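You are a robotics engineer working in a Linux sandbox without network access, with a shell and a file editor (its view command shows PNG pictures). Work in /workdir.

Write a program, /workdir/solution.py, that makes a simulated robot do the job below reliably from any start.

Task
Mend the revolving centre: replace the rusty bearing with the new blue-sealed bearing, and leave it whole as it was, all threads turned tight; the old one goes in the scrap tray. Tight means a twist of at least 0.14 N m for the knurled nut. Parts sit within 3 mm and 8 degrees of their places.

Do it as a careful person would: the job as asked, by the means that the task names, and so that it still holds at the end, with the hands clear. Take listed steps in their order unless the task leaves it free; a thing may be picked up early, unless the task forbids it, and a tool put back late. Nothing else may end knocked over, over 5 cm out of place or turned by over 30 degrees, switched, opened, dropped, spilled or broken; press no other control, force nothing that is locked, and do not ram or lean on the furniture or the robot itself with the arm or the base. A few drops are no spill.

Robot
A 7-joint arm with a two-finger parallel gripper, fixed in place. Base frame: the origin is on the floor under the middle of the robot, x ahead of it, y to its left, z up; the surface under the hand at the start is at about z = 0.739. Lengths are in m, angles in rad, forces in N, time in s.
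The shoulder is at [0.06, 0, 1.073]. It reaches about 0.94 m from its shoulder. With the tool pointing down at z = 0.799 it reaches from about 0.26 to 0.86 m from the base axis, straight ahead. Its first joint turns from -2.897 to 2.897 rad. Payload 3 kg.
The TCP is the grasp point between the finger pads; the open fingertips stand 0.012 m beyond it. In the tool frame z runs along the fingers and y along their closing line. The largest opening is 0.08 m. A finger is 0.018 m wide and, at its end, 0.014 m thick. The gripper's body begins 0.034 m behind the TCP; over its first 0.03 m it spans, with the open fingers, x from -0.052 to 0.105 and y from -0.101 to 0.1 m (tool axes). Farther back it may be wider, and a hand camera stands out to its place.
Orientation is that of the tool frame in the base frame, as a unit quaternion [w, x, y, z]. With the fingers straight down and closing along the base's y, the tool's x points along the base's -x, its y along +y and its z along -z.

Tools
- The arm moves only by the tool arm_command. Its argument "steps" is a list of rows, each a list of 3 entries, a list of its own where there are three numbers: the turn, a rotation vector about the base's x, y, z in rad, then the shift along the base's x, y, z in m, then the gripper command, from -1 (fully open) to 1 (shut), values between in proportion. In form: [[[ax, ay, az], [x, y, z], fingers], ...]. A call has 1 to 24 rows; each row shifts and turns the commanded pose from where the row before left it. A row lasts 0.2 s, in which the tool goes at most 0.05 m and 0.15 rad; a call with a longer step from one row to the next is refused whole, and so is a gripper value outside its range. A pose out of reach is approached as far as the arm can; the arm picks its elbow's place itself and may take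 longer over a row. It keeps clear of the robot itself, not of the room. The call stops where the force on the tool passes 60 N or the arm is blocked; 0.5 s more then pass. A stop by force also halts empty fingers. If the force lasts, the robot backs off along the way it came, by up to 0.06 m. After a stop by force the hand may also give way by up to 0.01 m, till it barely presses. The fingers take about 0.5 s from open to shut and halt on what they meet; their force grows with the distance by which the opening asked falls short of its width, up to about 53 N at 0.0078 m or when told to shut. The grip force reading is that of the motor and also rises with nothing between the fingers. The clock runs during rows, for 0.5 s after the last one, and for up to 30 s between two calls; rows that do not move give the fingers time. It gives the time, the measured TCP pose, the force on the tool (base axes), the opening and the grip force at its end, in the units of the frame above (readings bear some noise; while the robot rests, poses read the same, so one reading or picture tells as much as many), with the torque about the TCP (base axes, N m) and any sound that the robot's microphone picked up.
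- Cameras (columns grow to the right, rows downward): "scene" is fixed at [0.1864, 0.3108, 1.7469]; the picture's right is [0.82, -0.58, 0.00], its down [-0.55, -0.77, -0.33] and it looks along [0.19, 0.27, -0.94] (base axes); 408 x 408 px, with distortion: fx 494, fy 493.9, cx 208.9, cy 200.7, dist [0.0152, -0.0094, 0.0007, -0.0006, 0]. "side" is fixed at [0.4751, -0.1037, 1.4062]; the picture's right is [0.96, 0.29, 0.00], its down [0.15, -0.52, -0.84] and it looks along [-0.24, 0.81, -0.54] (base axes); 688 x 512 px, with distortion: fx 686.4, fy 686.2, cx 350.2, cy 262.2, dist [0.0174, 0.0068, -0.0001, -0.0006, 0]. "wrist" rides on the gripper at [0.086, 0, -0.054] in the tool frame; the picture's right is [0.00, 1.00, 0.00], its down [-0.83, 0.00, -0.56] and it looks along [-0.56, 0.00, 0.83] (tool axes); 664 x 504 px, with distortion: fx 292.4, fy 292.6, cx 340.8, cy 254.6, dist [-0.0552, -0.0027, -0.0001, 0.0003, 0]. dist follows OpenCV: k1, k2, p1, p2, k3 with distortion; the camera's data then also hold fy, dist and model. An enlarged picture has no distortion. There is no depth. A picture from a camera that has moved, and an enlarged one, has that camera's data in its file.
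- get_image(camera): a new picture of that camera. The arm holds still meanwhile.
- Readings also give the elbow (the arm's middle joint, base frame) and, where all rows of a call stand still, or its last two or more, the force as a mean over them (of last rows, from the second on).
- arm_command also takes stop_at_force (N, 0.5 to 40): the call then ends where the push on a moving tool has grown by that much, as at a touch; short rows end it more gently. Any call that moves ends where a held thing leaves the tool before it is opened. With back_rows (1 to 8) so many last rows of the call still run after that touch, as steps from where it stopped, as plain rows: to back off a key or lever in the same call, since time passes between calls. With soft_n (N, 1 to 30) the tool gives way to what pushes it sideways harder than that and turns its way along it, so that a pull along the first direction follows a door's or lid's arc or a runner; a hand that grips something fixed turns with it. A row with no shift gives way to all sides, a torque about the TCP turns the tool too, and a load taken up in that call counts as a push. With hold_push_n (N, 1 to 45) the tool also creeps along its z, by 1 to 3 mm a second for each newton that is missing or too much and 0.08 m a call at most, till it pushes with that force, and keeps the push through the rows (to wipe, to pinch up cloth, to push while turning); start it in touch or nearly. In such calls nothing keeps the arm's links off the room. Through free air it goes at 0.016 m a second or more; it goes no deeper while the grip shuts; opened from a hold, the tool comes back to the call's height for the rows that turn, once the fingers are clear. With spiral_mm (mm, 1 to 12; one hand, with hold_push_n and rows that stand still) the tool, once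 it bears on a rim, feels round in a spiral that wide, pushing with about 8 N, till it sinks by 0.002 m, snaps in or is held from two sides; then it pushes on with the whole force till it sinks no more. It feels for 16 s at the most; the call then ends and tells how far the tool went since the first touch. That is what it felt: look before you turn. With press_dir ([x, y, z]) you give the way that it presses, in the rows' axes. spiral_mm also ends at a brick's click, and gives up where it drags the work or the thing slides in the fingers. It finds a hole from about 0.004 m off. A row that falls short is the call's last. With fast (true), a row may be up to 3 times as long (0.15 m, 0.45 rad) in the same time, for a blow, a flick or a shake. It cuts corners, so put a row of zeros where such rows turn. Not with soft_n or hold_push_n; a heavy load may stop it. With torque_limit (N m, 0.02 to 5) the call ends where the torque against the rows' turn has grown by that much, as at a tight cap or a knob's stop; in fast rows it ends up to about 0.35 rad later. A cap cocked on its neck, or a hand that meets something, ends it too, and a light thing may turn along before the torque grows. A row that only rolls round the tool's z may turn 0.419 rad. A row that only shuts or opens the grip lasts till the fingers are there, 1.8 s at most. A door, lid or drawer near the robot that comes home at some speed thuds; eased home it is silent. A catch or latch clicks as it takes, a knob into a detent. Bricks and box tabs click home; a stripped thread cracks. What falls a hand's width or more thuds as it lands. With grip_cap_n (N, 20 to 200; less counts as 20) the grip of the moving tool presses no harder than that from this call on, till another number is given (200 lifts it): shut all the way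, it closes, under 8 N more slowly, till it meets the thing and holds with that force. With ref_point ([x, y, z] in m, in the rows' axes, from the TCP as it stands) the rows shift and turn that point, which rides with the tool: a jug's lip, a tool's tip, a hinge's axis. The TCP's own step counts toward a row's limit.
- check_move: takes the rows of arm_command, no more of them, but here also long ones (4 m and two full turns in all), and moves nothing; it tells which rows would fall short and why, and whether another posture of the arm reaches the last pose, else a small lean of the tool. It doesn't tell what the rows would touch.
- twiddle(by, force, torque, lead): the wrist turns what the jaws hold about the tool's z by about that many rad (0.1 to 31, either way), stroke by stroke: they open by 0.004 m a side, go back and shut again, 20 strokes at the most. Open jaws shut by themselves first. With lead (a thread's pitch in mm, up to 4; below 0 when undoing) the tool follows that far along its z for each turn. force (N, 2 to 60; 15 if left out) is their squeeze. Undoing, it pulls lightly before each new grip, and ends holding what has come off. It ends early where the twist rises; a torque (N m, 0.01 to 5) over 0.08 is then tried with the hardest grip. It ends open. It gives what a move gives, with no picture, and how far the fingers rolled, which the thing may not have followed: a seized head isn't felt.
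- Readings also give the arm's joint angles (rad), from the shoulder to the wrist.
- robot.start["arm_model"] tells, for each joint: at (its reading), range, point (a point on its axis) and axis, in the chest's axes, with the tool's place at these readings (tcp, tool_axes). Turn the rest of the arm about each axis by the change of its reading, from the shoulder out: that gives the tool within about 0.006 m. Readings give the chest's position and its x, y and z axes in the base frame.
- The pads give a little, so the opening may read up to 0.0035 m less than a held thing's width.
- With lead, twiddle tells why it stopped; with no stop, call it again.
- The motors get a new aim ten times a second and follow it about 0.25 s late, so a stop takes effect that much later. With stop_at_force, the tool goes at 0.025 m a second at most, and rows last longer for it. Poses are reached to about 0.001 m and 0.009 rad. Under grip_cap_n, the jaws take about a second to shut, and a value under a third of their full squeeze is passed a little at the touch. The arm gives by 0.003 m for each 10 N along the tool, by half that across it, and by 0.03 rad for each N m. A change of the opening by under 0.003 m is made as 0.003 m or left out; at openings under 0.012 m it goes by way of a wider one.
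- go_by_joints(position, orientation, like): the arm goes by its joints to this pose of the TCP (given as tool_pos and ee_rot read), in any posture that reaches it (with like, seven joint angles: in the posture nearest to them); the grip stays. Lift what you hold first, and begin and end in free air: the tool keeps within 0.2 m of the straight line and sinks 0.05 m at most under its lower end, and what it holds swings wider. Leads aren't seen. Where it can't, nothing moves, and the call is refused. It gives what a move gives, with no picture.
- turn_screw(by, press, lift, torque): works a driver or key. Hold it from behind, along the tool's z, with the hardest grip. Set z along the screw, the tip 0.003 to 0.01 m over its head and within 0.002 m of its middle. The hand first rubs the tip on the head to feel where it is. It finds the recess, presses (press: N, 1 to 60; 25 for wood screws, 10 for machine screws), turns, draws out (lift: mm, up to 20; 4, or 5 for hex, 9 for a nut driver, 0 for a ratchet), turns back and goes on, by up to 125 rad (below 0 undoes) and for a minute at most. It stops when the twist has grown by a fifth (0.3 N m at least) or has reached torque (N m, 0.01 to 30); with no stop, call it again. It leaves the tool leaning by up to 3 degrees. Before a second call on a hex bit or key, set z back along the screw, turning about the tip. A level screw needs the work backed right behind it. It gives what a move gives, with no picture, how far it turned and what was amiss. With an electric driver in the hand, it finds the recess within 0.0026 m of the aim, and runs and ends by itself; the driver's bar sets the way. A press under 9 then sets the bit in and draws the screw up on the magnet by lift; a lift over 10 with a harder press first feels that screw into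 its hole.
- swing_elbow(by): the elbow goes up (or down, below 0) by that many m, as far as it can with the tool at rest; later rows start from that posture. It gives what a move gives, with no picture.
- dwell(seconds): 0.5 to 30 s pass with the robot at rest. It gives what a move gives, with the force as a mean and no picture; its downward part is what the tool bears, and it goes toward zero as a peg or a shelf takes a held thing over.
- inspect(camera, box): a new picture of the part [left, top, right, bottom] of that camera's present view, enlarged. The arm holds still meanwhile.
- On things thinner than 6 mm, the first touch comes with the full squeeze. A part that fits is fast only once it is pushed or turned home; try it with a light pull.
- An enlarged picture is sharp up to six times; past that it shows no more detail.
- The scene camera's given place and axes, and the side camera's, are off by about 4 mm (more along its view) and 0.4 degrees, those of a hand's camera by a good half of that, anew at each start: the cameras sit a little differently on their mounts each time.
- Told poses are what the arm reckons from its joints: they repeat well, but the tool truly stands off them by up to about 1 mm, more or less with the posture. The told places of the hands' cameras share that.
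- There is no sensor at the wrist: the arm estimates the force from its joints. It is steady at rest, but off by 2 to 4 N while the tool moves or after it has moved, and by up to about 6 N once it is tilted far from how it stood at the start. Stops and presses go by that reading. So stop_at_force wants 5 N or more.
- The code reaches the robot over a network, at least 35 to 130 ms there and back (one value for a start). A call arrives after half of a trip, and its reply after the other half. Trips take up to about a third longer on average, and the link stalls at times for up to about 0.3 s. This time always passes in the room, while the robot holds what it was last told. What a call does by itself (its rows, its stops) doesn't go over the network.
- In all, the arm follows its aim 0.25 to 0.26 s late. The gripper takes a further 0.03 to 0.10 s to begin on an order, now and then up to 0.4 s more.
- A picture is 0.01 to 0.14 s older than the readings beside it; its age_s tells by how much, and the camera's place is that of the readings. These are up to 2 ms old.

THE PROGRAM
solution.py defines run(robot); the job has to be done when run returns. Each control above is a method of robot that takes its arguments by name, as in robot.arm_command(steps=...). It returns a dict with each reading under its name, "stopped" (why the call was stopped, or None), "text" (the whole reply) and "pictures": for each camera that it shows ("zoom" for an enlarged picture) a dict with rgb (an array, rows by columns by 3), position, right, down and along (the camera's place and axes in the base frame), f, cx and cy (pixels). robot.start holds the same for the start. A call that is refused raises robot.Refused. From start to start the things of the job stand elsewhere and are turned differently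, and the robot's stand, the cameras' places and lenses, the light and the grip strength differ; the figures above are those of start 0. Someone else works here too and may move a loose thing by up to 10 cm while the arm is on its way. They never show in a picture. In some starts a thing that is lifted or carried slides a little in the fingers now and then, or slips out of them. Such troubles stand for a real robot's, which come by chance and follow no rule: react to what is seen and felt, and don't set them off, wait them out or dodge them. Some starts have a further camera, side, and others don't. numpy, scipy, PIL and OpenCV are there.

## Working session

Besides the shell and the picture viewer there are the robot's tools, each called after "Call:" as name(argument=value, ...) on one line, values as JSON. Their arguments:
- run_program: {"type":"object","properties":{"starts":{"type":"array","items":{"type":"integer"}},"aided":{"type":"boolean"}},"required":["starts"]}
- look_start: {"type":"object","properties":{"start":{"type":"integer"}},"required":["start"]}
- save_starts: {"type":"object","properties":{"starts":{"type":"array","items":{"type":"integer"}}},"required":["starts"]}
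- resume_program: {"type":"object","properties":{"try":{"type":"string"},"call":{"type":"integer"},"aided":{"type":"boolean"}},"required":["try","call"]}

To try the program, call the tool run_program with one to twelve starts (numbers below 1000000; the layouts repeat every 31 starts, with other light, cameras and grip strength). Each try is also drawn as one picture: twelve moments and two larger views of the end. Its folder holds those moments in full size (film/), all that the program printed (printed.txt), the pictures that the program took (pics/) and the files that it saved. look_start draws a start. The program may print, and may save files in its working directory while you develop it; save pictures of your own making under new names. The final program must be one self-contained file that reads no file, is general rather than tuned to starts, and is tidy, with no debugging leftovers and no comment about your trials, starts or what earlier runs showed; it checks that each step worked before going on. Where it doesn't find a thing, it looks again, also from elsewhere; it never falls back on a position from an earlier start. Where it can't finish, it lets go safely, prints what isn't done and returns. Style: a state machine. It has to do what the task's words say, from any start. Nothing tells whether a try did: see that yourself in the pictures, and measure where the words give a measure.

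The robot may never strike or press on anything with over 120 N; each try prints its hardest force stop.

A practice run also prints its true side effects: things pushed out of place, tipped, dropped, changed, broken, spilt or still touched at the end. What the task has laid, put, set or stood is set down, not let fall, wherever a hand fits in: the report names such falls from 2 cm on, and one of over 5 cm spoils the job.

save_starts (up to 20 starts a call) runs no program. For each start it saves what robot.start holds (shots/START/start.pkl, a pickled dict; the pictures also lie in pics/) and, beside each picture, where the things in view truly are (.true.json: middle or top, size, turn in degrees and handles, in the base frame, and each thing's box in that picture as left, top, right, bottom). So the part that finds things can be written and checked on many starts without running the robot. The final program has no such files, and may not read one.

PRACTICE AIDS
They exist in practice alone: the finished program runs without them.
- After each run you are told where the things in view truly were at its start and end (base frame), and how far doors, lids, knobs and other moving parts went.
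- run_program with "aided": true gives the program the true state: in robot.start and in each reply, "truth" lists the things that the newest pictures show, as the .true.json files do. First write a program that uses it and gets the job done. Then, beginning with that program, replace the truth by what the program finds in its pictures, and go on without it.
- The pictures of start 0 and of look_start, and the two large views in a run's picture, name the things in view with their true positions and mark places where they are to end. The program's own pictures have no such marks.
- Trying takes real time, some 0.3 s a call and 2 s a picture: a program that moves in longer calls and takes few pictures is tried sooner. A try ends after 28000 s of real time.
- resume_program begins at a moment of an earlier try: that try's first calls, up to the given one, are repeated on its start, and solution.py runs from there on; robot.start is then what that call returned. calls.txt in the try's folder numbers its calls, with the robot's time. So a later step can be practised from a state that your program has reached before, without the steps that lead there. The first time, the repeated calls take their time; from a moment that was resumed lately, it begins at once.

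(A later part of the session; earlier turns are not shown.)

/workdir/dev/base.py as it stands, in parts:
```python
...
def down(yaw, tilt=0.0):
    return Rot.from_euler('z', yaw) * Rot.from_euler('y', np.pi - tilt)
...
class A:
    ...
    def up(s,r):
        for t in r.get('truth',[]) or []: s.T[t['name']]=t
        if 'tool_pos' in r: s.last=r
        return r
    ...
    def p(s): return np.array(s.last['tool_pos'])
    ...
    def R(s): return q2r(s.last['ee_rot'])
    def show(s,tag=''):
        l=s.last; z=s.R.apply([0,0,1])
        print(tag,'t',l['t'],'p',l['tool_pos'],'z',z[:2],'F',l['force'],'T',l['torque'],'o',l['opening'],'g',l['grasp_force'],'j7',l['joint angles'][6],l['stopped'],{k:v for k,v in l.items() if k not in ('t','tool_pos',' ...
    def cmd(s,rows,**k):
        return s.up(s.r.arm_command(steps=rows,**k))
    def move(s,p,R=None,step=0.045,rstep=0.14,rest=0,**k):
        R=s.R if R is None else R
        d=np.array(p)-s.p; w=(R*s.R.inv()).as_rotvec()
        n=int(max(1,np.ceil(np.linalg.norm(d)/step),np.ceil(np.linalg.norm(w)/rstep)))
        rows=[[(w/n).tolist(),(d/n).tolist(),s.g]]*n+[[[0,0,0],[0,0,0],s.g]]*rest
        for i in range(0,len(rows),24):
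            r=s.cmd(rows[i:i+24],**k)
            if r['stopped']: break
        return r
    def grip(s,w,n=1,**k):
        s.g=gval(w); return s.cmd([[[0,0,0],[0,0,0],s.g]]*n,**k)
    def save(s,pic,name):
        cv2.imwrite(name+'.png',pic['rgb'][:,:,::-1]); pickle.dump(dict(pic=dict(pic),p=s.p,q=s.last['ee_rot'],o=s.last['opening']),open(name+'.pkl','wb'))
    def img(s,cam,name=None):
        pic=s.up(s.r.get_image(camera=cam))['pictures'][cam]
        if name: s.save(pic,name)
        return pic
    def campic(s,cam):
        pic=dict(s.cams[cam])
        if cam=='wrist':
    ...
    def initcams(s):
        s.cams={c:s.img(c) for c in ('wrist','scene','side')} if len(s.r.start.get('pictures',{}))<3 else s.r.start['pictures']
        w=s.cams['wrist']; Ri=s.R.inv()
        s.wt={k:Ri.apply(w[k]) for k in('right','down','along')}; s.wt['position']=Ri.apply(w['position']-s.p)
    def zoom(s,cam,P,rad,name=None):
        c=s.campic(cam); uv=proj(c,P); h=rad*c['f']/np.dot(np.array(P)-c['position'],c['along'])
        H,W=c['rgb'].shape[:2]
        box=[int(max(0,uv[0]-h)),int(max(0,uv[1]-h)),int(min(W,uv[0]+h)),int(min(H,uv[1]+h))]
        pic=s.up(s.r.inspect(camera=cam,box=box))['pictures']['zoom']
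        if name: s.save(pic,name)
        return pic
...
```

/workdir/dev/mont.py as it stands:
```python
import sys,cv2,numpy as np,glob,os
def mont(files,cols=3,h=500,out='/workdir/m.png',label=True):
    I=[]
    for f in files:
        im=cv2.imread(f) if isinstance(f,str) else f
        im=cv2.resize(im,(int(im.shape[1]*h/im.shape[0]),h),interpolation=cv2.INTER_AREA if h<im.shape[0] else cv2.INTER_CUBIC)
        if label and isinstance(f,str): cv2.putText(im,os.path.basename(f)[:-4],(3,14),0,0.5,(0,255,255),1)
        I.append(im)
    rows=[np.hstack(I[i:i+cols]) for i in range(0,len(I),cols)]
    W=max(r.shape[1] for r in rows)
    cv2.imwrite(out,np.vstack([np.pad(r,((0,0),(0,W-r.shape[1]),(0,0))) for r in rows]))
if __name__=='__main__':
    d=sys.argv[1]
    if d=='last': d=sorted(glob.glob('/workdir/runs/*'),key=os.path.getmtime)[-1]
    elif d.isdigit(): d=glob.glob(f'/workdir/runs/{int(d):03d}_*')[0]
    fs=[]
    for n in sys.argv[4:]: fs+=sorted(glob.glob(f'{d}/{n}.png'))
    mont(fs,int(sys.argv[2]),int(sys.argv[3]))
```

Call:
run_program(starts=[11], aided=true)

```text
start 11: the program ran to its end; ended at 23 s after 25 calls; force stops 0; side effects: none; picture: runs/005_start11/film.png
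truly, at the start (base frame, m): blue-sealed bearing middle [0.499, 0.538, 0.749], turned 89.0 degrees; centre head middle [0.417, 0.608, 0.85], turned -53.0 degrees; scrap top [0.631, 0.394, 0.749], turned -53.0 degrees
truly, at the end (base frame, m): thrust washer middle [0.417, 0.608, 0.807], turned -53.0 degrees; blue-sealed bearing middle [0.499, 0.538, 0.749], turned 89.0 degrees; bearing spacer middle [0.417, 0.608, 0.83], turned -53.0 degrees; red-sealed bearing middle [0.417, 0.608, 0.843], turned -53.0 degrees; centre head middle [0.17, 0.58, 0.783], turned -52.0 degrees; knurled nut middle [0.417, 0.608, 0.855], turned -96.0 degrees; rusty bearing middle [0.417, 0.608, 0.816], turned -53.0 degrees; scrap top [0.631, 0.394, 0.749], turned -53.0 degrees; centre leaflet middle [0.541, 0.813, 0.876], turned -58.0 degrees; scrap tray middle [0.631, 0.394, 0.76], turned -53.0 degrees
5, -0.08] o 0.0214 g 42.3 j7 -0.037 None {"joints allow a turn about the tool's z of": [2.269, -3.84]}
{'name': 'centre head', 'centre': [0.417, 0.608, 0.93], 'size': [0.054, 0.054, 0.081], 'yaw': -53.0, 'tilt': 1, 'foot_top_z': [0.89, 0.971]}
 t 14.7 p [0.1689, 0.5807, 0.8235] z [-0.0003  0.0045] F [1.1, -0.8, -2.8] T [0.23, -0.02, -0.03] o 0.0214 g 42.0 j7 0.335 None {"joints allow a turn about the tool's z of": [2.269, -4.538]}
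down t 16.8 p [0.1696, 0.5802, 0.8134] z [0.0007 0.0027] F [0.5, -0.2, -3.1] T [0.0, -0.1, -0.06] o 0.0214 g 42.1 j7 0.335 stopped in row 8: the force on the tool changed by as much as was asked; the commanded pose now lies on the row's line, as far along as the tool got {"joints allow a turn about the tool's z of": [2.269, -4.538], 'stopped in row 8': "the force on the tool changed by as much as was asked; the commanded pose now lies on the row's line, as far along as the tool got"}
 t 23.2 p [0.3855, 0.5555, 0.903] z [0.3656 0.618 ] F [-0.4, 1.4, 0.9] T [-0.03, -0.13, -0.17] o 0.0798 g 0.0 j7 -0.099 None {"joints allow a turn about the tool's z of": [3.142, -4.712]}
{'name': 'blue-sealed bearing', 'centre': [0.499, 0.538, 0.749], 'size': [0.042, 0.042, 0.012], 'yaw': 89.0, 'tilt': 0, 'foot_top_z': [0.743, 0.755]}
{'name': 'centre head', 'centre': [0.17, 0.58, 0.783], 'size': [0.054, 0.054, 0.081], 'yaw': -52.0, 'tilt': 0, 'foot_top_z': [0.743, 0.824]}
{'name': 'scrap', 'top': [0.631, 0.394, 0.749], 'size': [0.126, 0.096], 'yaw': -53.0}
{'name': 'centre leaflet', 'centre': [0.541, 0.813, 0.876], 'size': [0.42, 0.193, 0.265], 'yaw': -58.0, 'tilt': 0, 'foot_top_z': [0.743, 1.008]}
{'name': 'scrap tray', 'centre': [0.631, 0.394, 0.76], 'size': [0.134, 0.104, 0.035], 'yaw': -53.0, 'tilt': 0, 'foot_top_z': [0.743, 0.778]}
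{'name': 'bearing spacer', 'centre': [0.417, 0.608, 0.83], 'size': [0.028, 0.028, 0.016], 'yaw': -53.0, 'tilt': 0, 'foot_top_z': [0.822, 0.838]}
{'name': 'red-sealed bearing', 'centre': [0.417, 0.608, 0.843], 'size': [0.032, 0.032, 0.01], 'yaw': -53.0, 'tilt': 0, 'foot_top_z': [0.838, 0.848]}
{'name': 'knurled nut', 'centre': [0.417, 0.608, 0.855], 'size': [0.026, 0.026, 0.012], 'yaw': -96.0, 'tilt': 0, 'foot_top_z': [0.849, 0.861]}
{'name': 'rusty bearing', 'centre': [0.417, 0.608, 0.816], 'size': [0.042, 0.042, 0.012], 'yaw': -53.0, 'tilt': 0, 'foot_top_z': [0.81, 0.822]}
{'name': 'thrust washer', 'centre': [0.417, 0.608, 0.807], 'size': [0.034, 0.034, 0.005], 'yaw': -53.0, 'tilt': 0, 'foot_top_z': [0.805, 0.81]}
```

```bash
cd /workdir && python3 dev/mont.py last 4 400 padR padL padS g0 g1 s0 s1 s3; cut -c1-200 $(ls -dt runs/* | head -1)/printed.txt
```

```text
at t 4.9 p [0.417, 0.6083, 0.8789] z [-0.0047  0.0042] F [0.4, 0.4, 1.5] T [0.01, -0.05, -0.05] o 0.08 g 0.1 j7 -0.047 None {"joints allow a turn about the tool's z of": [2.443, -4.014]}
grip t 6.1 p [0.4172, 0.6083, 0.8804] z [0.0015 0.0055] F [2.0, 1.7, 4.1] T [-0.1, -0.14, -0.05] o 0.0214 g 42.0 j7 -0.045 None {'mean force': [1.42, 0.92, 3.33], "joints allow a turn about the tool's
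lift t 7.0 p [0.4172, 0.6082, 0.8804] z [-0.0012  0.0062] F [3.6, 3.3, -0.7] T [0.03, -0.13, -0.05] o 0.0214 g 42.1 j7 -0.045 None {"joints allow a turn about the tool's z of": [2.443, -4.014]}
lift t 7.8 p [0.4172, 0.608, 0.8813] z [-0.0047  0.0042] F [2.6, 3.7, -4.6] T [-0.01, -0.1, -0.01] o 0.0214 g 42.0 j7 -0.047 None {"joints allow a turn about the tool's z of": [2.443, -4.014]}
lift t 8.6 p [0.4175, 0.6078, 0.8848] z [-0.0047  0.0042] F [2.8, 1.6, -4.8] T [0.13, 0.02, -0.16] o 0.0214 g 42.3 j7 -0.047 None {"joints allow a turn about the tool's z of": [2.443, -4.014]}
lift t 9.4 p [0.4175, 0.6077, 0.8893] z [-0.0047  0.0042] F [1.6, -0.5, -3.7] T [0.01, 0.03, -0.15] o 0.0214 g 42.1 j7 -0.047 None {"joints allow a turn about the tool's z of": [2.443, -4.014]}
lift t 11.4 p [0.4171, 0.6075, 0.9604] z [-0.0047  0.0042] F [0.7, 0.4, -4.6] T [-0.01, -0.05, -0.08] o 0.0214 g 42.3 j7 -0.037 None {"joints allow a turn about the tool's z of": [2.269, -3.84]}
{'name': 'centre head', 'centre': [0.417, 0.608, 0.93], 'size': [0.054, 0.054, 0.081], 'yaw': -53.0, 'tilt': 1, 'foot_top_z': [0.89, 0.971]}
 t 14.7 p [0.1689, 0.5807, 0.8235] z [-0.0003  0.0045] F [1.1, -0.8, -2.8] T [0.23, -0.02, -0.03] o 0.0214 g 42.0 j7 0.335 None {"joints allow a turn about the tool's z of": [2.269, -4.538]}
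down t 16.8 p [0.1696, 0.5802, 0.8134] z [0.0007 0.0027] F [0.5, -0.2, -3.1] T [0.0, -0.1, -0.06] o 0.0214 g 42.1 j7 0.335 stopped in row 8: the force on the tool changed by as much as was asked; the 
 t 23.2 p [0.3855, 0.5555, 0.903] z [0.3656 0.618 ] F [-0.4, 1.4, 0.9] T [-0.03, -0.13, -0.17] o 0.0798 g 0.0 j7 -0.099 None {"joints allow a turn about the tool's z of": [3.142, -4.712]}
{'name': 'blue-sealed bearing', 'centre': [0.499, 0.538, 0.749], 'size': [0.042, 0.042, 0.012], 'yaw': 89.0, 'tilt': 0, 'foot_top_z': [0.743, 0.755]}
{'name': 'centre head', 'centre': [0.17, 0.58, 0.783], 'size': [0.054, 0.054, 0.081], 'yaw': -52.0, 'tilt': 0, 'foot_top_z': [0.743, 0.824]}
{'name': 'scrap', 'top': [0.631, 0.394, 0.749], 'size': [0.126, 0.096], 'yaw': -53.0}
{'name': 'centre leaflet', 'centre': [0.541, 0.813, 0.876], 'size': [0.42, 0.193, 0.265], 'yaw': -58.0, 'tilt': 0, 'foot_top_z': [0.743, 1.008]}
{'name': 'scrap tray', 'centre': [0.631, 0.394, 0.76], 'size': [0.134, 0.104, 0.035], 'yaw': -53.0, 'tilt': 0, 'foot_top_z': [0.743, 0.778]}
{'name': 'bearing spacer', 'centre': [0.417, 0.608, 0.83], 'size': [0.028, 0.028, 0.016], 'yaw': -53.0, 'tilt': 0, 'foot_top_z': [0.822, 0.838]}
{'name': 'red-sealed bearing', 'centre': [0.417, 0.608, 0.843], 'size': [0.032, 0.032, 0.01], 'yaw': -53.0, 'tilt': 0, 'foot_top_z': [0.838, 0.848]}
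{'name': 'knurled nut', 'centre': [0.417, 0.608, 0.855], 'size': [0.026, 0.026, 0.012], 'yaw': -96.0, 'tilt': 0, 'foot_top_z': [0.849, 0.861]}
{'name': 'rusty bearing', 'centre': [0.417, 0.608, 0.816], 'size': [0.042, 0.042, 0.012], 'yaw': -53.0, 'tilt': 0, 'foot_top_z': [0.81, 0.822]}
{'name': 'thrust washer', 'centre': [0.417, 0.608, 0.807], 'size': [0.034, 0.034, 0.005], 'yaw': -53.0, 'tilt': 0, 'foot_top_z': [0.805, 0.81]}
```

View /workdir/m.png

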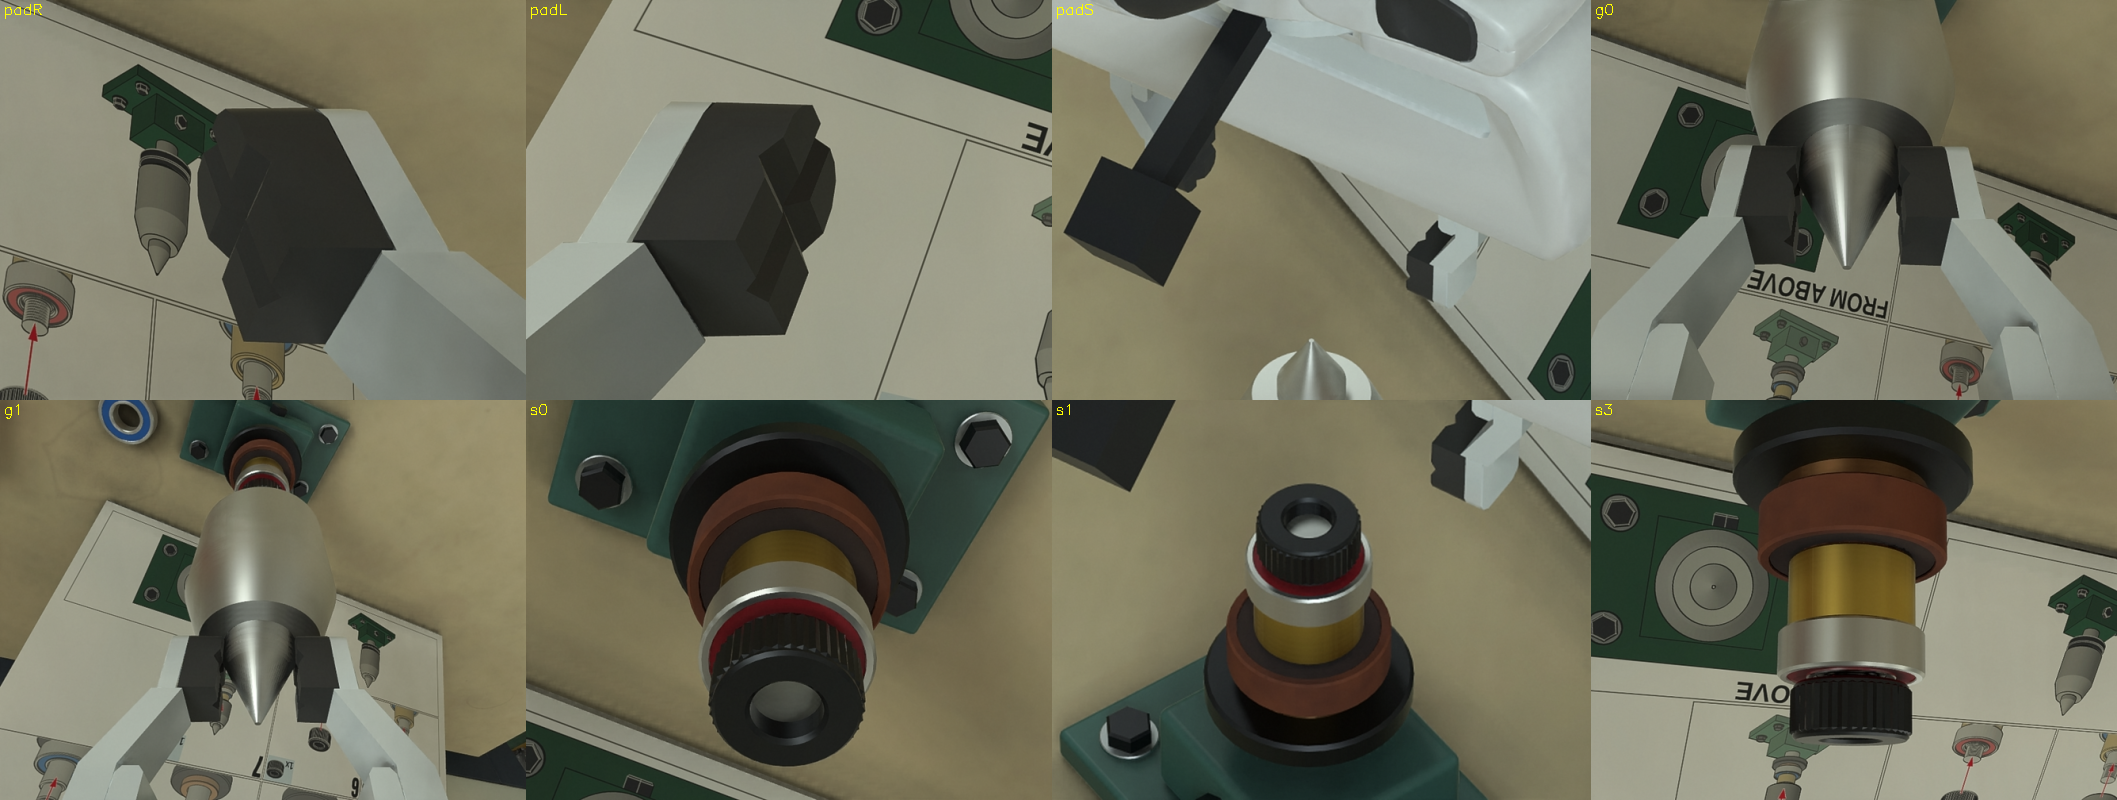

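```bash
cd /workdir && python3 - <<'EOF'
import re
s=open('dev/base.py').read()
i=s.index("        print(tag,'t'"); j=s.index("    def cmd")
s=s[:i]+'''        ex=[x for x in l['text'].split('\\n') if x.split(':')[0] not in ('t','tool_pos','ee_rot','force','torque','opening','grasp_force','joint angles','elbow','chest position','chest axes',"joints allow a turn about the tool's z of")]
        x=s.R.apply([-1,0,0])
        print(tag,'t',l['t'],'p',np.round((s.p-getattr(s,'O',0))*1000,1),'z',np.round(z[:2]*1000),'yaw %.2f'%np.arctan2(x[1],x[0]),'F',l['force'],'T',l['torque'],'o',l['opening'],'g',l['grasp_force'],'j7',l['joint angles'][6],' | '.join(ex))
    def tr(s,*names):
        for n in names:
            for k,t in s.T.items():
                if n in k: print('   ',k,np.round((np.array(t['centre'])-getattr(s,'O',0))*1000),t['yaw'],t['tilt'])
'''+s[j:]
open('dev/base.py','w').write(s)
EOF
tail -8 runs/005_start11/calls.txt
cat > dev/e3.py <<'EOF'
def run(robot):
    a=A(robot); a.initcams()
    c=np.array([0.417,0.608]); tab=0.743
    yaw=np.arctan2(c[1],c[0]-0.06); u=np.array([np.cos(yaw),np.sin(yaw),0]); v=np.array([-u[1],u[0],0]); R=down(yaw)
    S=np.array([c[0],c[1],tab]); Z=np.array([0,0,1.]); a.O=S
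    a.grip(0.045)
    a.move(S+Z*0.13,R); a.move(S+Z*0.120,R); a.show('at')
    for i in range(8):
        r=a.up(robot.twiddle(by=-6.28,lead=-1.5,force=30)); a.show('tw'); a.zoom('wrist',S+Z*0.11,0.03,f'n{i}'); a.tr('nut')
        if a.last['grasp_force']>5: break
    a.move(a.p+Z*0.03); a.show('up'); a.tr('nut')
    a.move(S+Z*0.15,R); a.zoom('wrist',S+Z*0.12,0.035,'s0'); a.zoom('side',S+Z*0.11,0.05,'s1'); a.tr('nut')
EOF
cat dev/base.py dev/e3.py > solution.py
```

```text
18 18.0 s arm_command
19 19.2 s arm_command
20 20.9 s arm_command
21 21.0 s inspect
22 21.1 s inspect
23 21.3 s inspect
24 23.2 s arm_command
25 23.3 s inspect
```

Call:
resume_program(try="005_start11", call=20, aided=true)

```text
start 11: the program ran to its end; ended at 197 s after 22 calls; force stops 0; side effects: none; picture: runs/006_start11/film.png
truly, at the start (base frame, m): blue-sealed bearing middle [0.499, 0.538, 0.749], turned 89.0 degrees; centre head middle [0.417, 0.608, 0.85], turned -53.0 degrees; scrap top [0.631, 0.394, 0.749], turned -53.0 degrees
truly, at the end (base frame, m): blue-sealed bearing middle [0.499, 0.538, 0.749], turned 89.0 degrees; bearing spacer middle [0.417, 0.608, 0.83], turned -53.0 degrees; red-sealed bearing middle [0.417, 0.608, 0.843], turned -53.0 degrees; centre head middle [0.17, 0.58, 0.783], turned -52.0 degrees; knurled nut middle [0.417, 0.608, 0.86], turned 117.0 degrees; rusty bearing middle [0.417, 0.608, 0.816], turned -53.0 degrees; scrap top [0.631, 0.394, 0.749], turned -53.0 degrees; centre leaflet middle [0.541, 0.813, 0.876], turned -58.0 degrees; scrap tray middle [0.631, 0.394, 0.76], turned -53.0 degrees
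at t 23.8 p [ -1.    0.  118.8] z [-2.  3.] yaw 1.04 F [1.2, -0.1, 0.4] T [0.09, 0.16, -0.01] o 0.0446 g 0.0 j7 -0.037 
tw t 48.2 p [  0.3   0.5 120.6] z [ 0. -4.] yaw -2.11 F [1.1, 0.5, 1.5] T [0.0, 0.01, -0.14] o 0.0389 g 0.1 j7 -2.843 mean force: [1.15, 0.48, 1.51] | fingers rolled: -6.283 | strokes: 3
    knurled nut [  0.   0. 113.] -96.0 0
tw t 80.7 p [  0.6   0.7 122.1] z [ 3. -5.] yaw -2.11 F [0.2, -0.9, 0.6] T [0.11, -0.06, -0.03] o 0.0386 g 0.1 j7 -2.805 mean force: [0.26, -0.85, 0.62] | fingers rolled: -6.283 | strokes: 3
    knurled nut [  0.   0. 114.] -95.0 0
tw t 112.4 p [  0.3   0.8 122.8] z [3. 4.] yaw -2.12 F [0.4, 0.3, 1.4] T [0.07, -0.09, 0.04] o 0.0386 g 0.1 j7 -2.782 mean force: [0.39, 0.37, 1.41] | fingers rolled: -6.283 | strokes: 3
    knurled nut [  0.   0. 115.] -95.0 0
tw t 144.4 p [  0.2   0.3 124.7] z [3. 6.] yaw -2.11 F [0.1, 0.4, 0.0] T [0.03, -0.07, -0.24] o 0.0386 g 0.1 j7 -2.782 mean force: [0.1, 0.39, -0.02] | fingers rolled: -6.283 | strokes: 3
    knurled nut [  0.   0. 116.] -94.0 0
tw t 176.3 p [  0.3   0.6 125.7] z [-4.  3.] yaw -2.12 F [1.1, 1.8, 0.9] T [-0.16, 0.09, -0.11] o 0.0386 g 0.1 j7 -2.779 mean force: [1.1, 1.77, 0.92] | fingers rolled: -6.283 | strokes: 3
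    knurled nut [  0.   0. 117.] -93.0 0
tw t 192.9 p [  0.5  -0.1 131.3] z [-3.  3.] yaw -1.59 F [-0.3, 1.3, 0.5] T [0.03, -0.22, -0.19] o 0.0246 g 25.5 j7 -3.271 fingers rolled: -3.665 | strokes: 2 | stopped: it has come off its thread and is still held
    knurled nut [  1.   0. 123.] 117.0 0
up t 194.4 p [  0.4   0.  161.6] z [-3.  3.] yaw -1.59 F [0.2, 0.3, 1.2] T [0.1, -0.04, -0.07] o 0.0453 g 0.1 j7 -3.283 
    knurled nut [  0.   0. 117.] 117.0 0
    knurled nut [  0.   0. 117.] 117.0 0
```

```bash
cd /workdir && python3 dev/mont.py last 4 400 'n?' s0 s1; head -c 1000 $(ls -dt runs/* | head -1)/printed.txt
```

```text
at t 23.8 p [ -1.    0.  118.8] z [-2.  3.] yaw 1.04 F [1.2, -0.1, 0.4] T [0.09, 0.16, -0.01] o 0.0446 g 0.0 j7 -0.037 
tw t 48.2 p [  0.3   0.5 120.6] z [ 0. -4.] yaw -2.11 F [1.1, 0.5, 1.5] T [0.0, 0.01, -0.14] o 0.0389 g 0.1 j7 -2.843 mean force: [1.15, 0.48, 1.51] | fingers rolled: -6.283 | strokes: 3
    knurled nut [  0.   0. 113.] -96.0 0
tw t 80.7 p [  0.6   0.7 122.1] z [ 3. -5.] yaw -2.11 F [0.2, -0.9, 0.6] T [0.11, -0.06, -0.03] o 0.0386 g 0.1 j7 -2.805 mean force: [0.26, -0.85, 0.62] | fingers rolled: -6.283 | strokes: 3
    knurled nut [  0.   0. 114.] -95.0 0
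tw t 112.4 p [  0.3   0.8 122.8] z [3. 4.] yaw -2.12 F [0.4, 0.3, 1.4] T [0.07, -0.09, 0.04] o 0.0386 g 0.1 j7 -2.782 mean force: [0.39, 0.37, 1.41] | fingers rolled: -6.283 | strokes: 3
    knurled nut [  0.   0. 115.] -95.0 0
tw t 144.4 p [  0.2   0.3 124.7] z [3. 6.] yaw -2.11 F [0.1, 0.4, 0.0] T [0.03, -0.07, -0.24] o 0.0386 g 0.1 j7 -2.782 mean force: [0.1, 0.39, -0.02] | fingers rolled: -6.283 | strokes: 3
    
```

View /workdir/m.png

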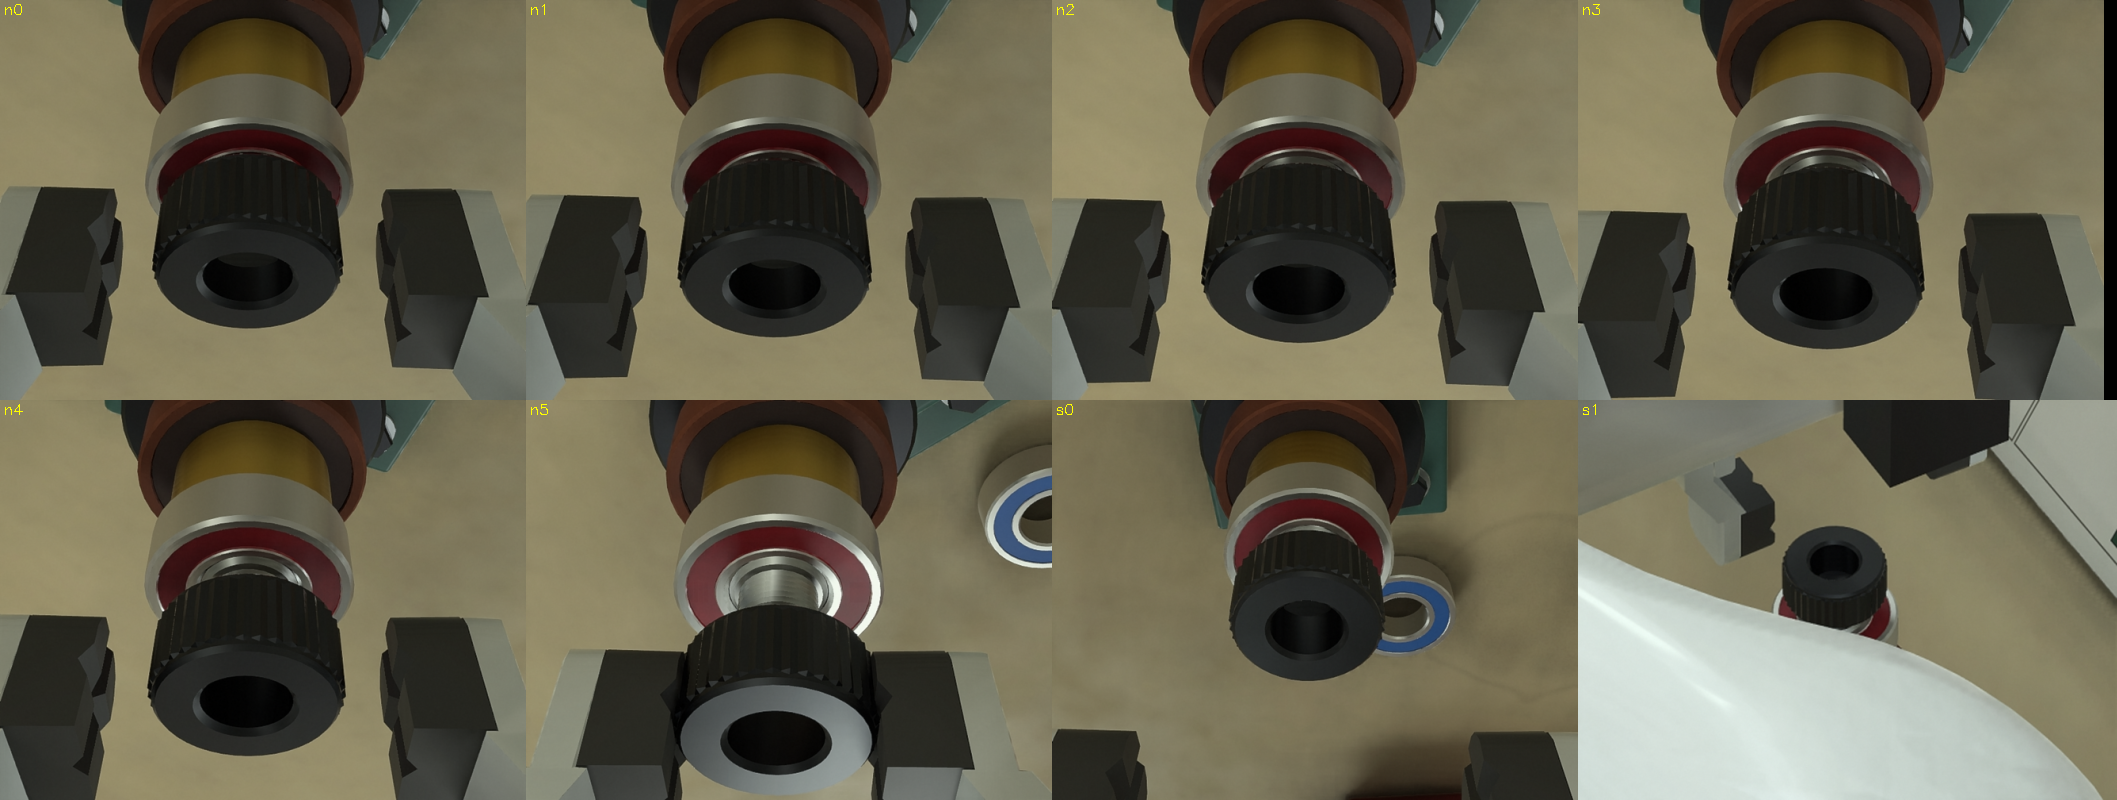

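```bash
cd /workdir && tail -7 runs/006_start11/calls.txt
cat > dev/e4.py <<'EOF'
def run(robot):
    a=A(robot); a.initcams()
    c=np.array([0.417,0.608]); tab=0.743
    yaw=np.arctan2(c[1],c[0]-0.06); u=np.array([np.cos(yaw),np.sin(yaw),0]); v=np.array([-u[1],u[0],0]); R=down(yaw)
    S=np.array([c[0],c[1],tab]); Z=np.array([0,0,1.]); a.O=S
    a.move(S+Z*0.2,R); a.show()
    for d in ([0.0002,0,0],[-0.0002,0,0],[0,0.0005,0],[0,0,-0.001],[0,0,-0.00002],[0,0,0]):
        out=[]
        for i in range(8):
            a.cmd([[[0,0,0],d,-1]]); out.append(np.r_[(a.p-S)*1000,(a.R*R.inv()).as_rotvec()*1000])
        print(d); print(np.round(np.array(out).T,1))
EOF
cat dev/base.py dev/e4.py > solution.py
```

```text
36 176.4 s inspect
37 192.9 s twiddle
38 193.0 s inspect
39 194.4 s arm_command
40 196.3 s arm_command
41 196.3 s inspect
42 196.5 s inspect
```

Call:
run_program(starts=[11], aided=true)

```text
start 11: the program ran to its end; ended at 40 s after 49 calls; force stops 0; side effects: none; picture: runs/007_start11/film.png
truly, at the start (base frame, m): blue-sealed bearing middle [0.499, 0.538, 0.749], turned 89.0 degrees; centre head middle [0.417, 0.608, 0.85], turned -53.0 degrees; scrap top [0.631, 0.394, 0.749], turned -53.0 degrees
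truly, at the end (base frame, m): blue-sealed bearing middle [0.499, 0.538, 0.749], turned 89.0 degrees; centre head middle [0.417, 0.608, 0.85], turned -53.0 degrees; scrap top [0.631, 0.394, 0.749], turned -53.0 degrees; centre leaflet middle [0.541, 0.813, 0.876], turned -58.0 degrees; scrap tray middle [0.631, 0.394, 0.76], turned -53.0 degrees
 t 2.5 p [  0.   -0.7 199.2] z [ 0. -4.] yaw 1.04 F [-0.4, 0.0, 1.2] T [0.15, -0.24, -0.05] o 0.08 g 0.1 j7 -0.042 
[0.0002, 0, 0]
[[ -0.2  -0.1  -0.1  -0.1   0.4   0.4   1.1   1. ]
 [ -0.6  -0.6  -0.7  -0.7   0.   -0.1  -0.8  -0.7]
 [199.7 199.9 199.8 199.9 199.9 200.  200.  200. ]
 [ -1.7  -1.7  -1.7  -1.7  -1.7  -1.7  -1.7  -1.7]
 [ -1.   -1.   -1.   -1.   -1.   -1.   -1.   -1. ]
 [  0.2   0.2   0.2   0.2   0.2   0.2   0.2   0.2]]
[-0.0002, 0, 0]
[[  1.1   1.1   1.    0.5   0.6   0.1   0.1   0.1]
 [ -0.8  -0.7  -0.7   0.2   0.1  -0.3  -0.5  -0.5]
 [200.  200.  200.  200.  200.  199.8 199.6 199.7]
 [ -1.7  -1.7  -1.7  -1.7  -1.7  -1.7  -1.7  -1.7]
 [ -1.   -1.   -1.   -1.   -1.   -1.   -1.   -1. ]
 [  0.2   0.2   0.2   2.9   0.2   2.9   0.2   0.2]]
[0, 0.0005, 0]
[[ -0.5  -0.4  -0.4  -0.3  -0.2  -0.9   0.3   0.2]
 [  0.5   0.4   0.4   1.8   1.8   2.6   3.2   3.2]
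 [199.8 199.8 199.8 199.7 199.9 200.  199.8 200.1]
 [ -1.7  -1.7  -1.7  -1.7  -1.7  -1.7  -1.7  -1.7]
 [ -1.   -1.   -1.   -1.   -1.   -1.   -1.   -1. ]
 [  2.9   0.2   0.2   0.2   0.2   2.9   0.2   0.2]]
[0, 0, -0.001]
[[ -0.2  -0.2  -0.2  -0.3   0.    0.   -0.2  -0.2]
 [  3.7   3.2   3.3   3.7   3.4   3.3   3.4   3.2]
 [198.1 197.4 196.3 195.1 194.2 194.2 193.2 192.1]
 [ -1.7  -1.7  -1.7  -1.7  -1.7  -1.7  -1.7  -1.7]
 [ -1.   -1.   -1.   -1.   -1.   -1.   -1.   -1. ]
 [  2.9   0.2   0.2   0.2   0.2   0.2   0.2   0.2]]
[0, 0, -2e-05]
[[ -0.2  -0.2  -0.2  -0.2  -0.2  -0.2  -0.2  -0.2]
 [  3.2   3.2   3.2   3.2   3.2   3.2   3.2   3.2]
 [192.2 192.2 192.2 192.2 192.2 192.2 192.2 192.2]
 [ -1.7  -1.7  -1.7  -1.7  -1.7  -1.7  -1.7  -1.7]
 [ -1.   -1.   -1.   -1.   -1.   -1.   -1.   -1. ]
 [  0.2   0.2   0.2   0.2   0.2   0.2   0.2   0.2]]
[0, 0, 0]
[[ -0.2  -0.2  -0.2  -0.2  -0.2  -0.2  -0.2  -0.2]
 [  3.2   3.2   3.2   3.2   3.2   3.2   3.2   3.2]
 [192.2 192.2 192.2 192.2 192.2 192.2 192.2 192.2]
 [ -1.7  -1.7  -1.7  -1.7  -1.7  -1.7  -1.7  -1.7]
 [ -1.   -1.   -1.   -1.   -1.   -1.   -1.   -1. ]
 [  0.2   0.2   0.2   0.2   0.2   0.2   0.2   0.2]]
```

```bash
cd /workdir && cat >> dev/base.py <<'EOF'
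Z=np.array([0,0,1.])
def fine(a,p,R,tol=0.0004,n=5):
    for i in range(n):
        e=np.array(p)-a.p; w=(R*a.R.inv()).as_rotvec()
        if np.linalg.norm(e[:2])<tol and abs(e[2])<0.0008 and np.linalg.norm(w[:2])<0.006: break
        a.cmd([[(w*0.7).tolist(),(e*0.7).tolist(),a.g]])
def setup11(robot):
    a=A(robot); a.initcams()
    c=np.array([0.417,0.608]); tab=0.743
    yaw=np.arctan2(c[1],c[0]-0.06); u=np.array([np.cos(yaw),np.sin(yaw),0]); v=np.array([-u[1],u[0],0]); R=down(yaw)
    S=np.array([c[0],c[1],tab]); a.O=S
    return a,S,R,u,v,yaw
EOF
cat > dev/e5.py <<'EOF'
def run(robot):
    a,S,R,u,v,yaw=setup11(robot); a.g=1
    def park(Q,h):
        a.move(a.p*[1,1,0]+Z*(S[2]+0.16)); a.move(Q+Z*0.16,R); a.move(Q+Z*(h+0.006),R)
        a.move(Q+Z*(h-0.004),R,step=0.001,stop_at_force=6); a.show('down'); a.grip(0.06); a.move(Q+Z*0.16,R)
    park(S-u*0.15,0.014)
    for name,z,Q,h in(('red',0.108,S-u*0.15-v*0.08,0.013),('spacer',0.094,S-u*0.15+v*0.08,0.015),('rusty',0.082,S-u*0.25,0.015)):
        a.move(S+Z*0.16,R); a.move(S+Z*0.135,R); a.zoom('wrist',S+Z*0.095,0.032,'top_'+name); fine(a,S+Z*0.135,R)
        a.move(S+Z*z,R,step=0.01); fine(a,S+Z*z,R); a.show('at'); a.grip(0); a.show('grip'); a.zoom('wrist',a.p,0.035,'g_'+name)
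        for i in range(3):
            a.cmd([[[0,0,0],[0,0,0.004],1]]); a.show('lift')
        a.cmd([[[0,0,0],[0,0,(S[2]+0.135-a.p[2])/8],1]]*8); a.show('off'); a.zoom('wrist',a.p-Z*0.012,0.035,'h_'+name); a.tr(name)
        park(Q,h)
    a.move(S+Z*0.16,R); a.zoom('wrist',S+Z*0.09,0.035,'s0')
    a.move(S-u*0.06+Z*0.16,down(yaw,0.8)); a.show()
    a.zoom('wrist',S+Z*0.09,0.04,'s3')
EOF
cat dev/base.py dev/e5.py > solution.py
```

```text
(no output)
```

Call:
resume_program(try="006_start11", call=37, aided=true)

```text
start 11: the program crashed; ended at 243 s after 20 calls; force stops 0; side effects: none; picture: runs/008_start11/film.png
truly, at the start (base frame, m): blue-sealed bearing middle [0.499, 0.538, 0.749], turned 89.0 degrees; centre head middle [0.417, 0.608, 0.85], turned -53.0 degrees; scrap top [0.631, 0.394, 0.749], turned -53.0 degrees
truly, at the end (base frame, m): blue-sealed bearing middle [0.499, 0.538, 0.749], turned 89.0 degrees; bearing spacer middle [0.417, 0.608, 0.83], turned -53.0 degrees; red-sealed bearing middle [0.417, 0.608, 0.843], turned -53.0 degrees; centre head middle [0.17, 0.58, 0.783], turned -52.0 degrees; knurled nut middle [0.516, 0.485, 0.749], turned 86.0 degrees; rusty bearing middle [0.417, 0.608, 0.816], turned -53.0 degrees; scrap top [0.631, 0.394, 0.749], turned -53.0 degrees; scrap tray middle [0.631, 0.394, 0.76], turned -53.0 degrees; centre leaflet middle [0.541, 0.813, 0.876], turned -58.0 degrees
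down t 239.2 p [  52.1 -150.3  135.3] z [213. 129.] yaw -0.95 F [-0.3, 0.8, 0.7] T [0.02, -0.04, -0.15] o 0.0246 g 41.9 j7 -3.643 
Traceback (most recent call last):
  File "solution.py", line 91, in run
    a.move(S+Z*0.16,R); a.move(S+Z*0.135,R); a.zoom('wrist',S+Z*0.095,0.032,'top_'+name); fine(a,S+Z*0.135,R)
                                                                                          ~~~~^^^^^^^^^^^^^^^
  File "solution.py", line 77, in fine
    a.cmd([[(w*0.7).tolist(),(e*0.7).tolist(),a.g]])
    ~~~~~^^^^^^^^^^^^^^^^^^^^^^^^^^^^^^^^^^^^^^^^^^^
  File "solution.py", line 31, in cmd
    return s.up(s.r.arm_command(steps=rows,**k))
                ~~~~~~~~~~~~~~~^^^^^^^^^^^^^^^^
Refused: row 1 steps farther than a row can; nothing moved
```

```bash
cd /workdir && python3 dev/mont.py last 4 360 'top_*' s0 'g_*' s3 'h_*'; head -c 1200 $(ls -dt runs/* | head -1)/printed.txt | cut -c1-150
```

```text
down t 239.2 p [  52.1 -150.3  135.3] z [213. 129.] yaw -0.95 F [-0.3, 0.8, 0.7] T [0.02, -0.04, -0.15] o 0.0246 g 41.9 j7 -3.643 
Traceback (most recent call last):
  File "solution.py", line 91, in run
    a.move(S+Z*0.16,R); a.move(S+Z*0.135,R); a.zoom('wrist',S+Z*0.095,0.032,'top_'+name); fine(a,S+Z*0.135,R)
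                                                                                          ~~~~^^^^^^^^^^^^^^^
  File "solution.py", line 77, in fine
    a.cmd([[(w*0.7).tolist(),(e*0.7).tolist(),a.g]])
    ~~~~~^^^^^^^^^^^^^^^^^^^^^^^^^^^^^^^^^^^^^^^^^^^
  File "solution.py", line 31, in cmd
    return s.up(s.r.arm_command(steps=rows,**k))
                ~~~~~~~~~~~~~~~^^^^^^^^^^^^^^^^
Refused: row 1 steps farther than a row can; nothing moved
```

View /workdir/m.png

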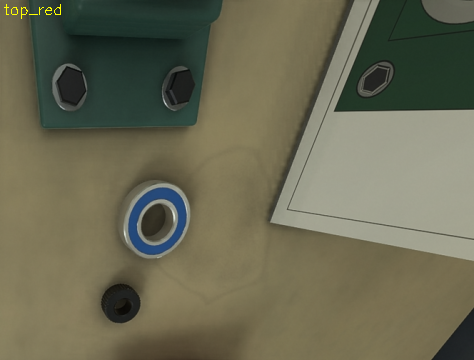

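```bash
cd /workdir && python3 - <<'EOF'
s=open('dev/base.py').read()
i=s.index("    def move("); j=s.index("    def grip")
s=s[:i]+'''    def move(s,p,R=None,step=0.045,rstep=0.14,rest=0,**k):
        R=s.R if R is None else R
        R0=s.R; p=np.array(p); d=p-s.p
        wrap=lambda x,c=0:(x-c+np.pi)%(2*np.pi)-np.pi+c
        def yw(R): y=R.apply([0,1,0]); return np.arctan2(-y[0],y[1])
        az=lambda p:np.arctan2(p[1],p[0]-0.06)
        dy=(wrap(yw(R)-az(p),0.8)+az(p))-(wrap(yw(R0)-az(s.p),-s.last['joint angles'][6])+az(s.p))
        if abs(wrap(dy))<0.05: dy=wrap(dy)
        w=(Rot.from_rotvec([0,0,-dy])*R*R0.inv()).as_rotvec()
        n=int(max(1,np.ceil(np.linalg.norm(d)/step),np.ceil((np.linalg.norm(w)+abs(dy))/rstep)))
        Rs=[Rot.from_rotvec([0,0,dy*i/n])*Rot.from_rotvec(w*i/n) for i in range(n+1)]
        rows=[[(Rs[i+1]*Rs[i].inv()).as_rotvec().tolist(),(d/n).tolist(),s.g] for i in range(n)]+[[[0,0,0],[0,0,0],s.g]]*rest
        for i in range(0,len(rows),24):
            r=s.cmd(rows[i:i+24],**k)
            if r['stopped']:
                if 'stop_at_force' not in k: s.show('STOPPED')
                break
        return r
'''+s[j:]
s=s.replace("' | '.join(ex))","' | '.join(ex).replace(\"the force on the tool changed by as much as was asked; the commanded pose now lies on the row's line, as far along as the tool got\",'FORCE'))")
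open('dev/base.py','w').write(s)
EOF
cat dev/base.py dev/e5.py > solution.py
```

```text
(no output)
```

Call:
resume_program(try="006_start11", call=37, aided=true)

```text
start 11: the program ran to its end; ended at 281 s after 85 calls; force stops 4, the hardest at 75 N; side effects: none; picture: runs/009_start11/film.png
truly, at the start (base frame, m): blue-sealed bearing middle [0.499, 0.538, 0.749], turned 89.0 degrees; centre head middle [0.417, 0.608, 0.85], turned -53.0 degrees; scrap top [0.631, 0.394, 0.749], turned -53.0 degrees
truly, at the end (base frame, m): thrust washer middle [0.418, 0.608, 0.807], turned -53.0 degrees; blue-sealed bearing middle [0.499, 0.538, 0.749], turned 89.0 degrees; bearing spacer middle [0.273, 0.52, 0.751], turned -51.0 degrees; red-sealed bearing middle [0.274, 0.519, 0.764], turned -46.0 degrees; centre head middle [0.17, 0.58, 0.783], turned -52.0 degrees; knurled nut middle [0.342, 0.478, 0.749], turned -90.0 degrees; rusty bearing middle [0.417, 0.608, 0.818], turned -53.0 degrees; scrap top [0.631, 0.394, 0.749], turned -53.0 degrees; centre leaflet middle [0.541, 0.813, 0.876], turned -58.0 degrees; scrap tray middle [0.631, 0.394, 0.76], turned -53.0 degrees
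0.09, -0.13, -0.19] o 0.0271 g 42.4 j7 0.162 
    bearing spacer [  0.   0. 128.] -53.0 0
down t 251.8 p [-144.3  -88.2   17.9] z [-0.  4.] yaw 1.04 F [0.7, 0.8, 1.8] T [-0.05, 0.04, -0.07] o 0.0269 g 41.1 j7 0.424 stopped in row 7: FORCE
at t 264.0 p [ 0.3  0.  81.8] z [-2. -1.] yaw 1.04 F [0.0, 1.2, 1.0] T [-0.1, -0.05, -0.14] o 0.0598 g 0.1 j7 0.171 
grip t 265.5 p [ 0.1  0.1 82.1] z [-2. -1.] yaw 1.04 F [0.0, 0.7, 0.8] T [-0.07, -0.1, -0.17] o 0.0412 g 41.9 j7 0.171 mean force: [-0.05, 0.89, 0.72]
lift t 266.3 p [ 0.1  0.1 82.1] z [-2. -1.] yaw 1.04 F [1.6, 3.9, -6.7] T [0.0, -0.15, -0.18] o 0.0412 g 42.2 j7 0.171 
lift t 267.1 p [ 0.2  0.1 82.1] z [-3. -2.] yaw 1.04 F [3.4, 7.1, -14.0] T [0.06, -0.17, -0.17] o 0.0412 g 42.3 j7 0.171 
lift t 267.9 p [ 0.1  0.  82.2] z [-6. -6.] yaw 1.04 F [5.2, 10.0, -21.1] T [0.04, -0.12, -0.18] o 0.0412 g 41.8 j7 0.169 
off t 270.0 p [  0.    0.3 105.2] z [-6. -6.] yaw 1.04 F [3.9, 6.6, -7.5] T [0.15, 0.01, -0.12] o 0.0198 g 42.0 j7 0.164 stops so far: 1, the hardest at 74 N | stopped in row 8: the force on the tool passed its limit at 74 N (the readings are from after the stop); the commanded pose is now the measured one
    rusty bearing [ 0.  0. 75.] -53.0 0
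STOPPED t 271.1 p [  0.    0.2 105.2] z [-5. -3.] yaw 1.04 F [5.0, 8.8, -8.2] T [0.1, -0.13, -0.22] o 0.0198 g 41.7 j7 0.164 stops so far: 2, the hardest at 75 N | stopped in row 2: the force on the tool passed its limit at 75 N (the readings are from after the stop); the commanded pose is now the measured one
STOPPED t 272.0 p [ -0.1   0.  105.3] z [ 7. 16.] yaw 1.04 F [4.6, 5.7, -7.9] T [0.12, 0.06, -0.14] o 0.0196 g 42.6 j7 0.169 stops so far: 3, the hardest at 75 N | stopped in row 2: the force on the tool passed its limit at 65 N (the readings are from after the stop); the commanded pose is now the measured one
STOPPED t 273.0 p [ -0.2  -0.5 105.1] z [24. 46.] yaw 1.04 F [5.0, 5.9, -5.1] T [-0.12, 0.09, -0.12] o 0.0196 g 41.5 j7 0.178 stops so far: 4, the hardest at 75 N | stopped in row 2: the force on the tool passed its limit at 67 N (the readings are from after the stop); the commanded pose is now the measured one
down t 274.0 p [ -0.2  -0.5 105.1] z [26. 47.] yaw 1.04 F [4.5, 5.4, -5.7] T [0.07, 0.09, -0.11] o 0.0196 g 42.3 j7 0.178 stops so far: 4, the hardest at 75 N | stopped in row 2: FORCE
 t 281.2 p [-30.7 -51.3 160. ] z [364. 617.] yaw 1.04 F [-1.2, 2.1, 0.8] T [-0.13, -0.27, -0.16] o 0.0596 g 0.1 j7 0.483 stops so far: 4, the hardest at 75 N
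```

```bash
cd /workdir && python3 dev/mont.py last 4 360 'top_*' s0 'g_*' s3 'h_*'; head -c 1200 $(ls -dt runs/* | head -1)/printed.txt | cut -c1-150
```

```text
down t 203.9 p [ -75.4 -129.8   17.4] z [-1.  2.] yaw 1.03 F [-0.2, 0.0, 1.7] T [-0.07, -0.11, 0.01] o 0.0246 g 41.3 j7 0.244 stopped in row 6: FORCE
at t 212.2 p [ -0.3  -0.2 107.8] z [ 4. -2.] yaw 1.04 F [1.4, -0.3, 1.5] T [0.12, 0.13, -0.02] o 0.0596 g 0.0 j7 0.161 
grip t 213.7 p [  0.2   0.4 108.1] z [-1.  2.] yaw 1.04 F [0.1, -1.1, 1.1] T [0.21, 0.0, -0.07] o 0.0308 g 42.5 j7 0.159 mean force: [0.27, -0.67, 1.2
lift t 214.6 p [  0.2   0.4 108.1] z [-1.  2.] yaw 1.04 F [1.5, 1.4, -6.4] T [0.28, -0.04, -0.1] o 0.0308 g 42.4 j7 0.159 
lift t 215.4 p [  0.2   0.4 108.2] z [-2. -1.] yaw 1.04 F [3.3, 4.8, -13.8] T [0.27, -0.04, -0.08] o 0.0308 g 41.7 j7 0.159 
lift t 216.2 p [  0.1   0.3 108.3] z [-3. -2.] yaw 1.04 F [4.9, 7.2, -20.6] T [0.26, -0.08, -0.08] o 0.0308 g 41.7 j7 0.157 
off t 218.1 p [  0.4   0.3 144.4] z [2. 1.] yaw 1.04 F [1.3, 0.3, -0.9] T [0.08, -0.01, -0.22] o 0.0 g 30.0 j7 0.148 stopped in row 8: the held thing 
    red-sealed bearing [  0.   0. 107.] -47.0 7
down t 224.7 p [  -6.9 -170.    12.2] z [0. 0.] yaw 1.04 F [0.3, 0.2, 1.2] T [-0.05, 0.09, -0.06] o 0.0 g 29.9 j7 0.093 stopped in row 10: FORCE
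at 
```

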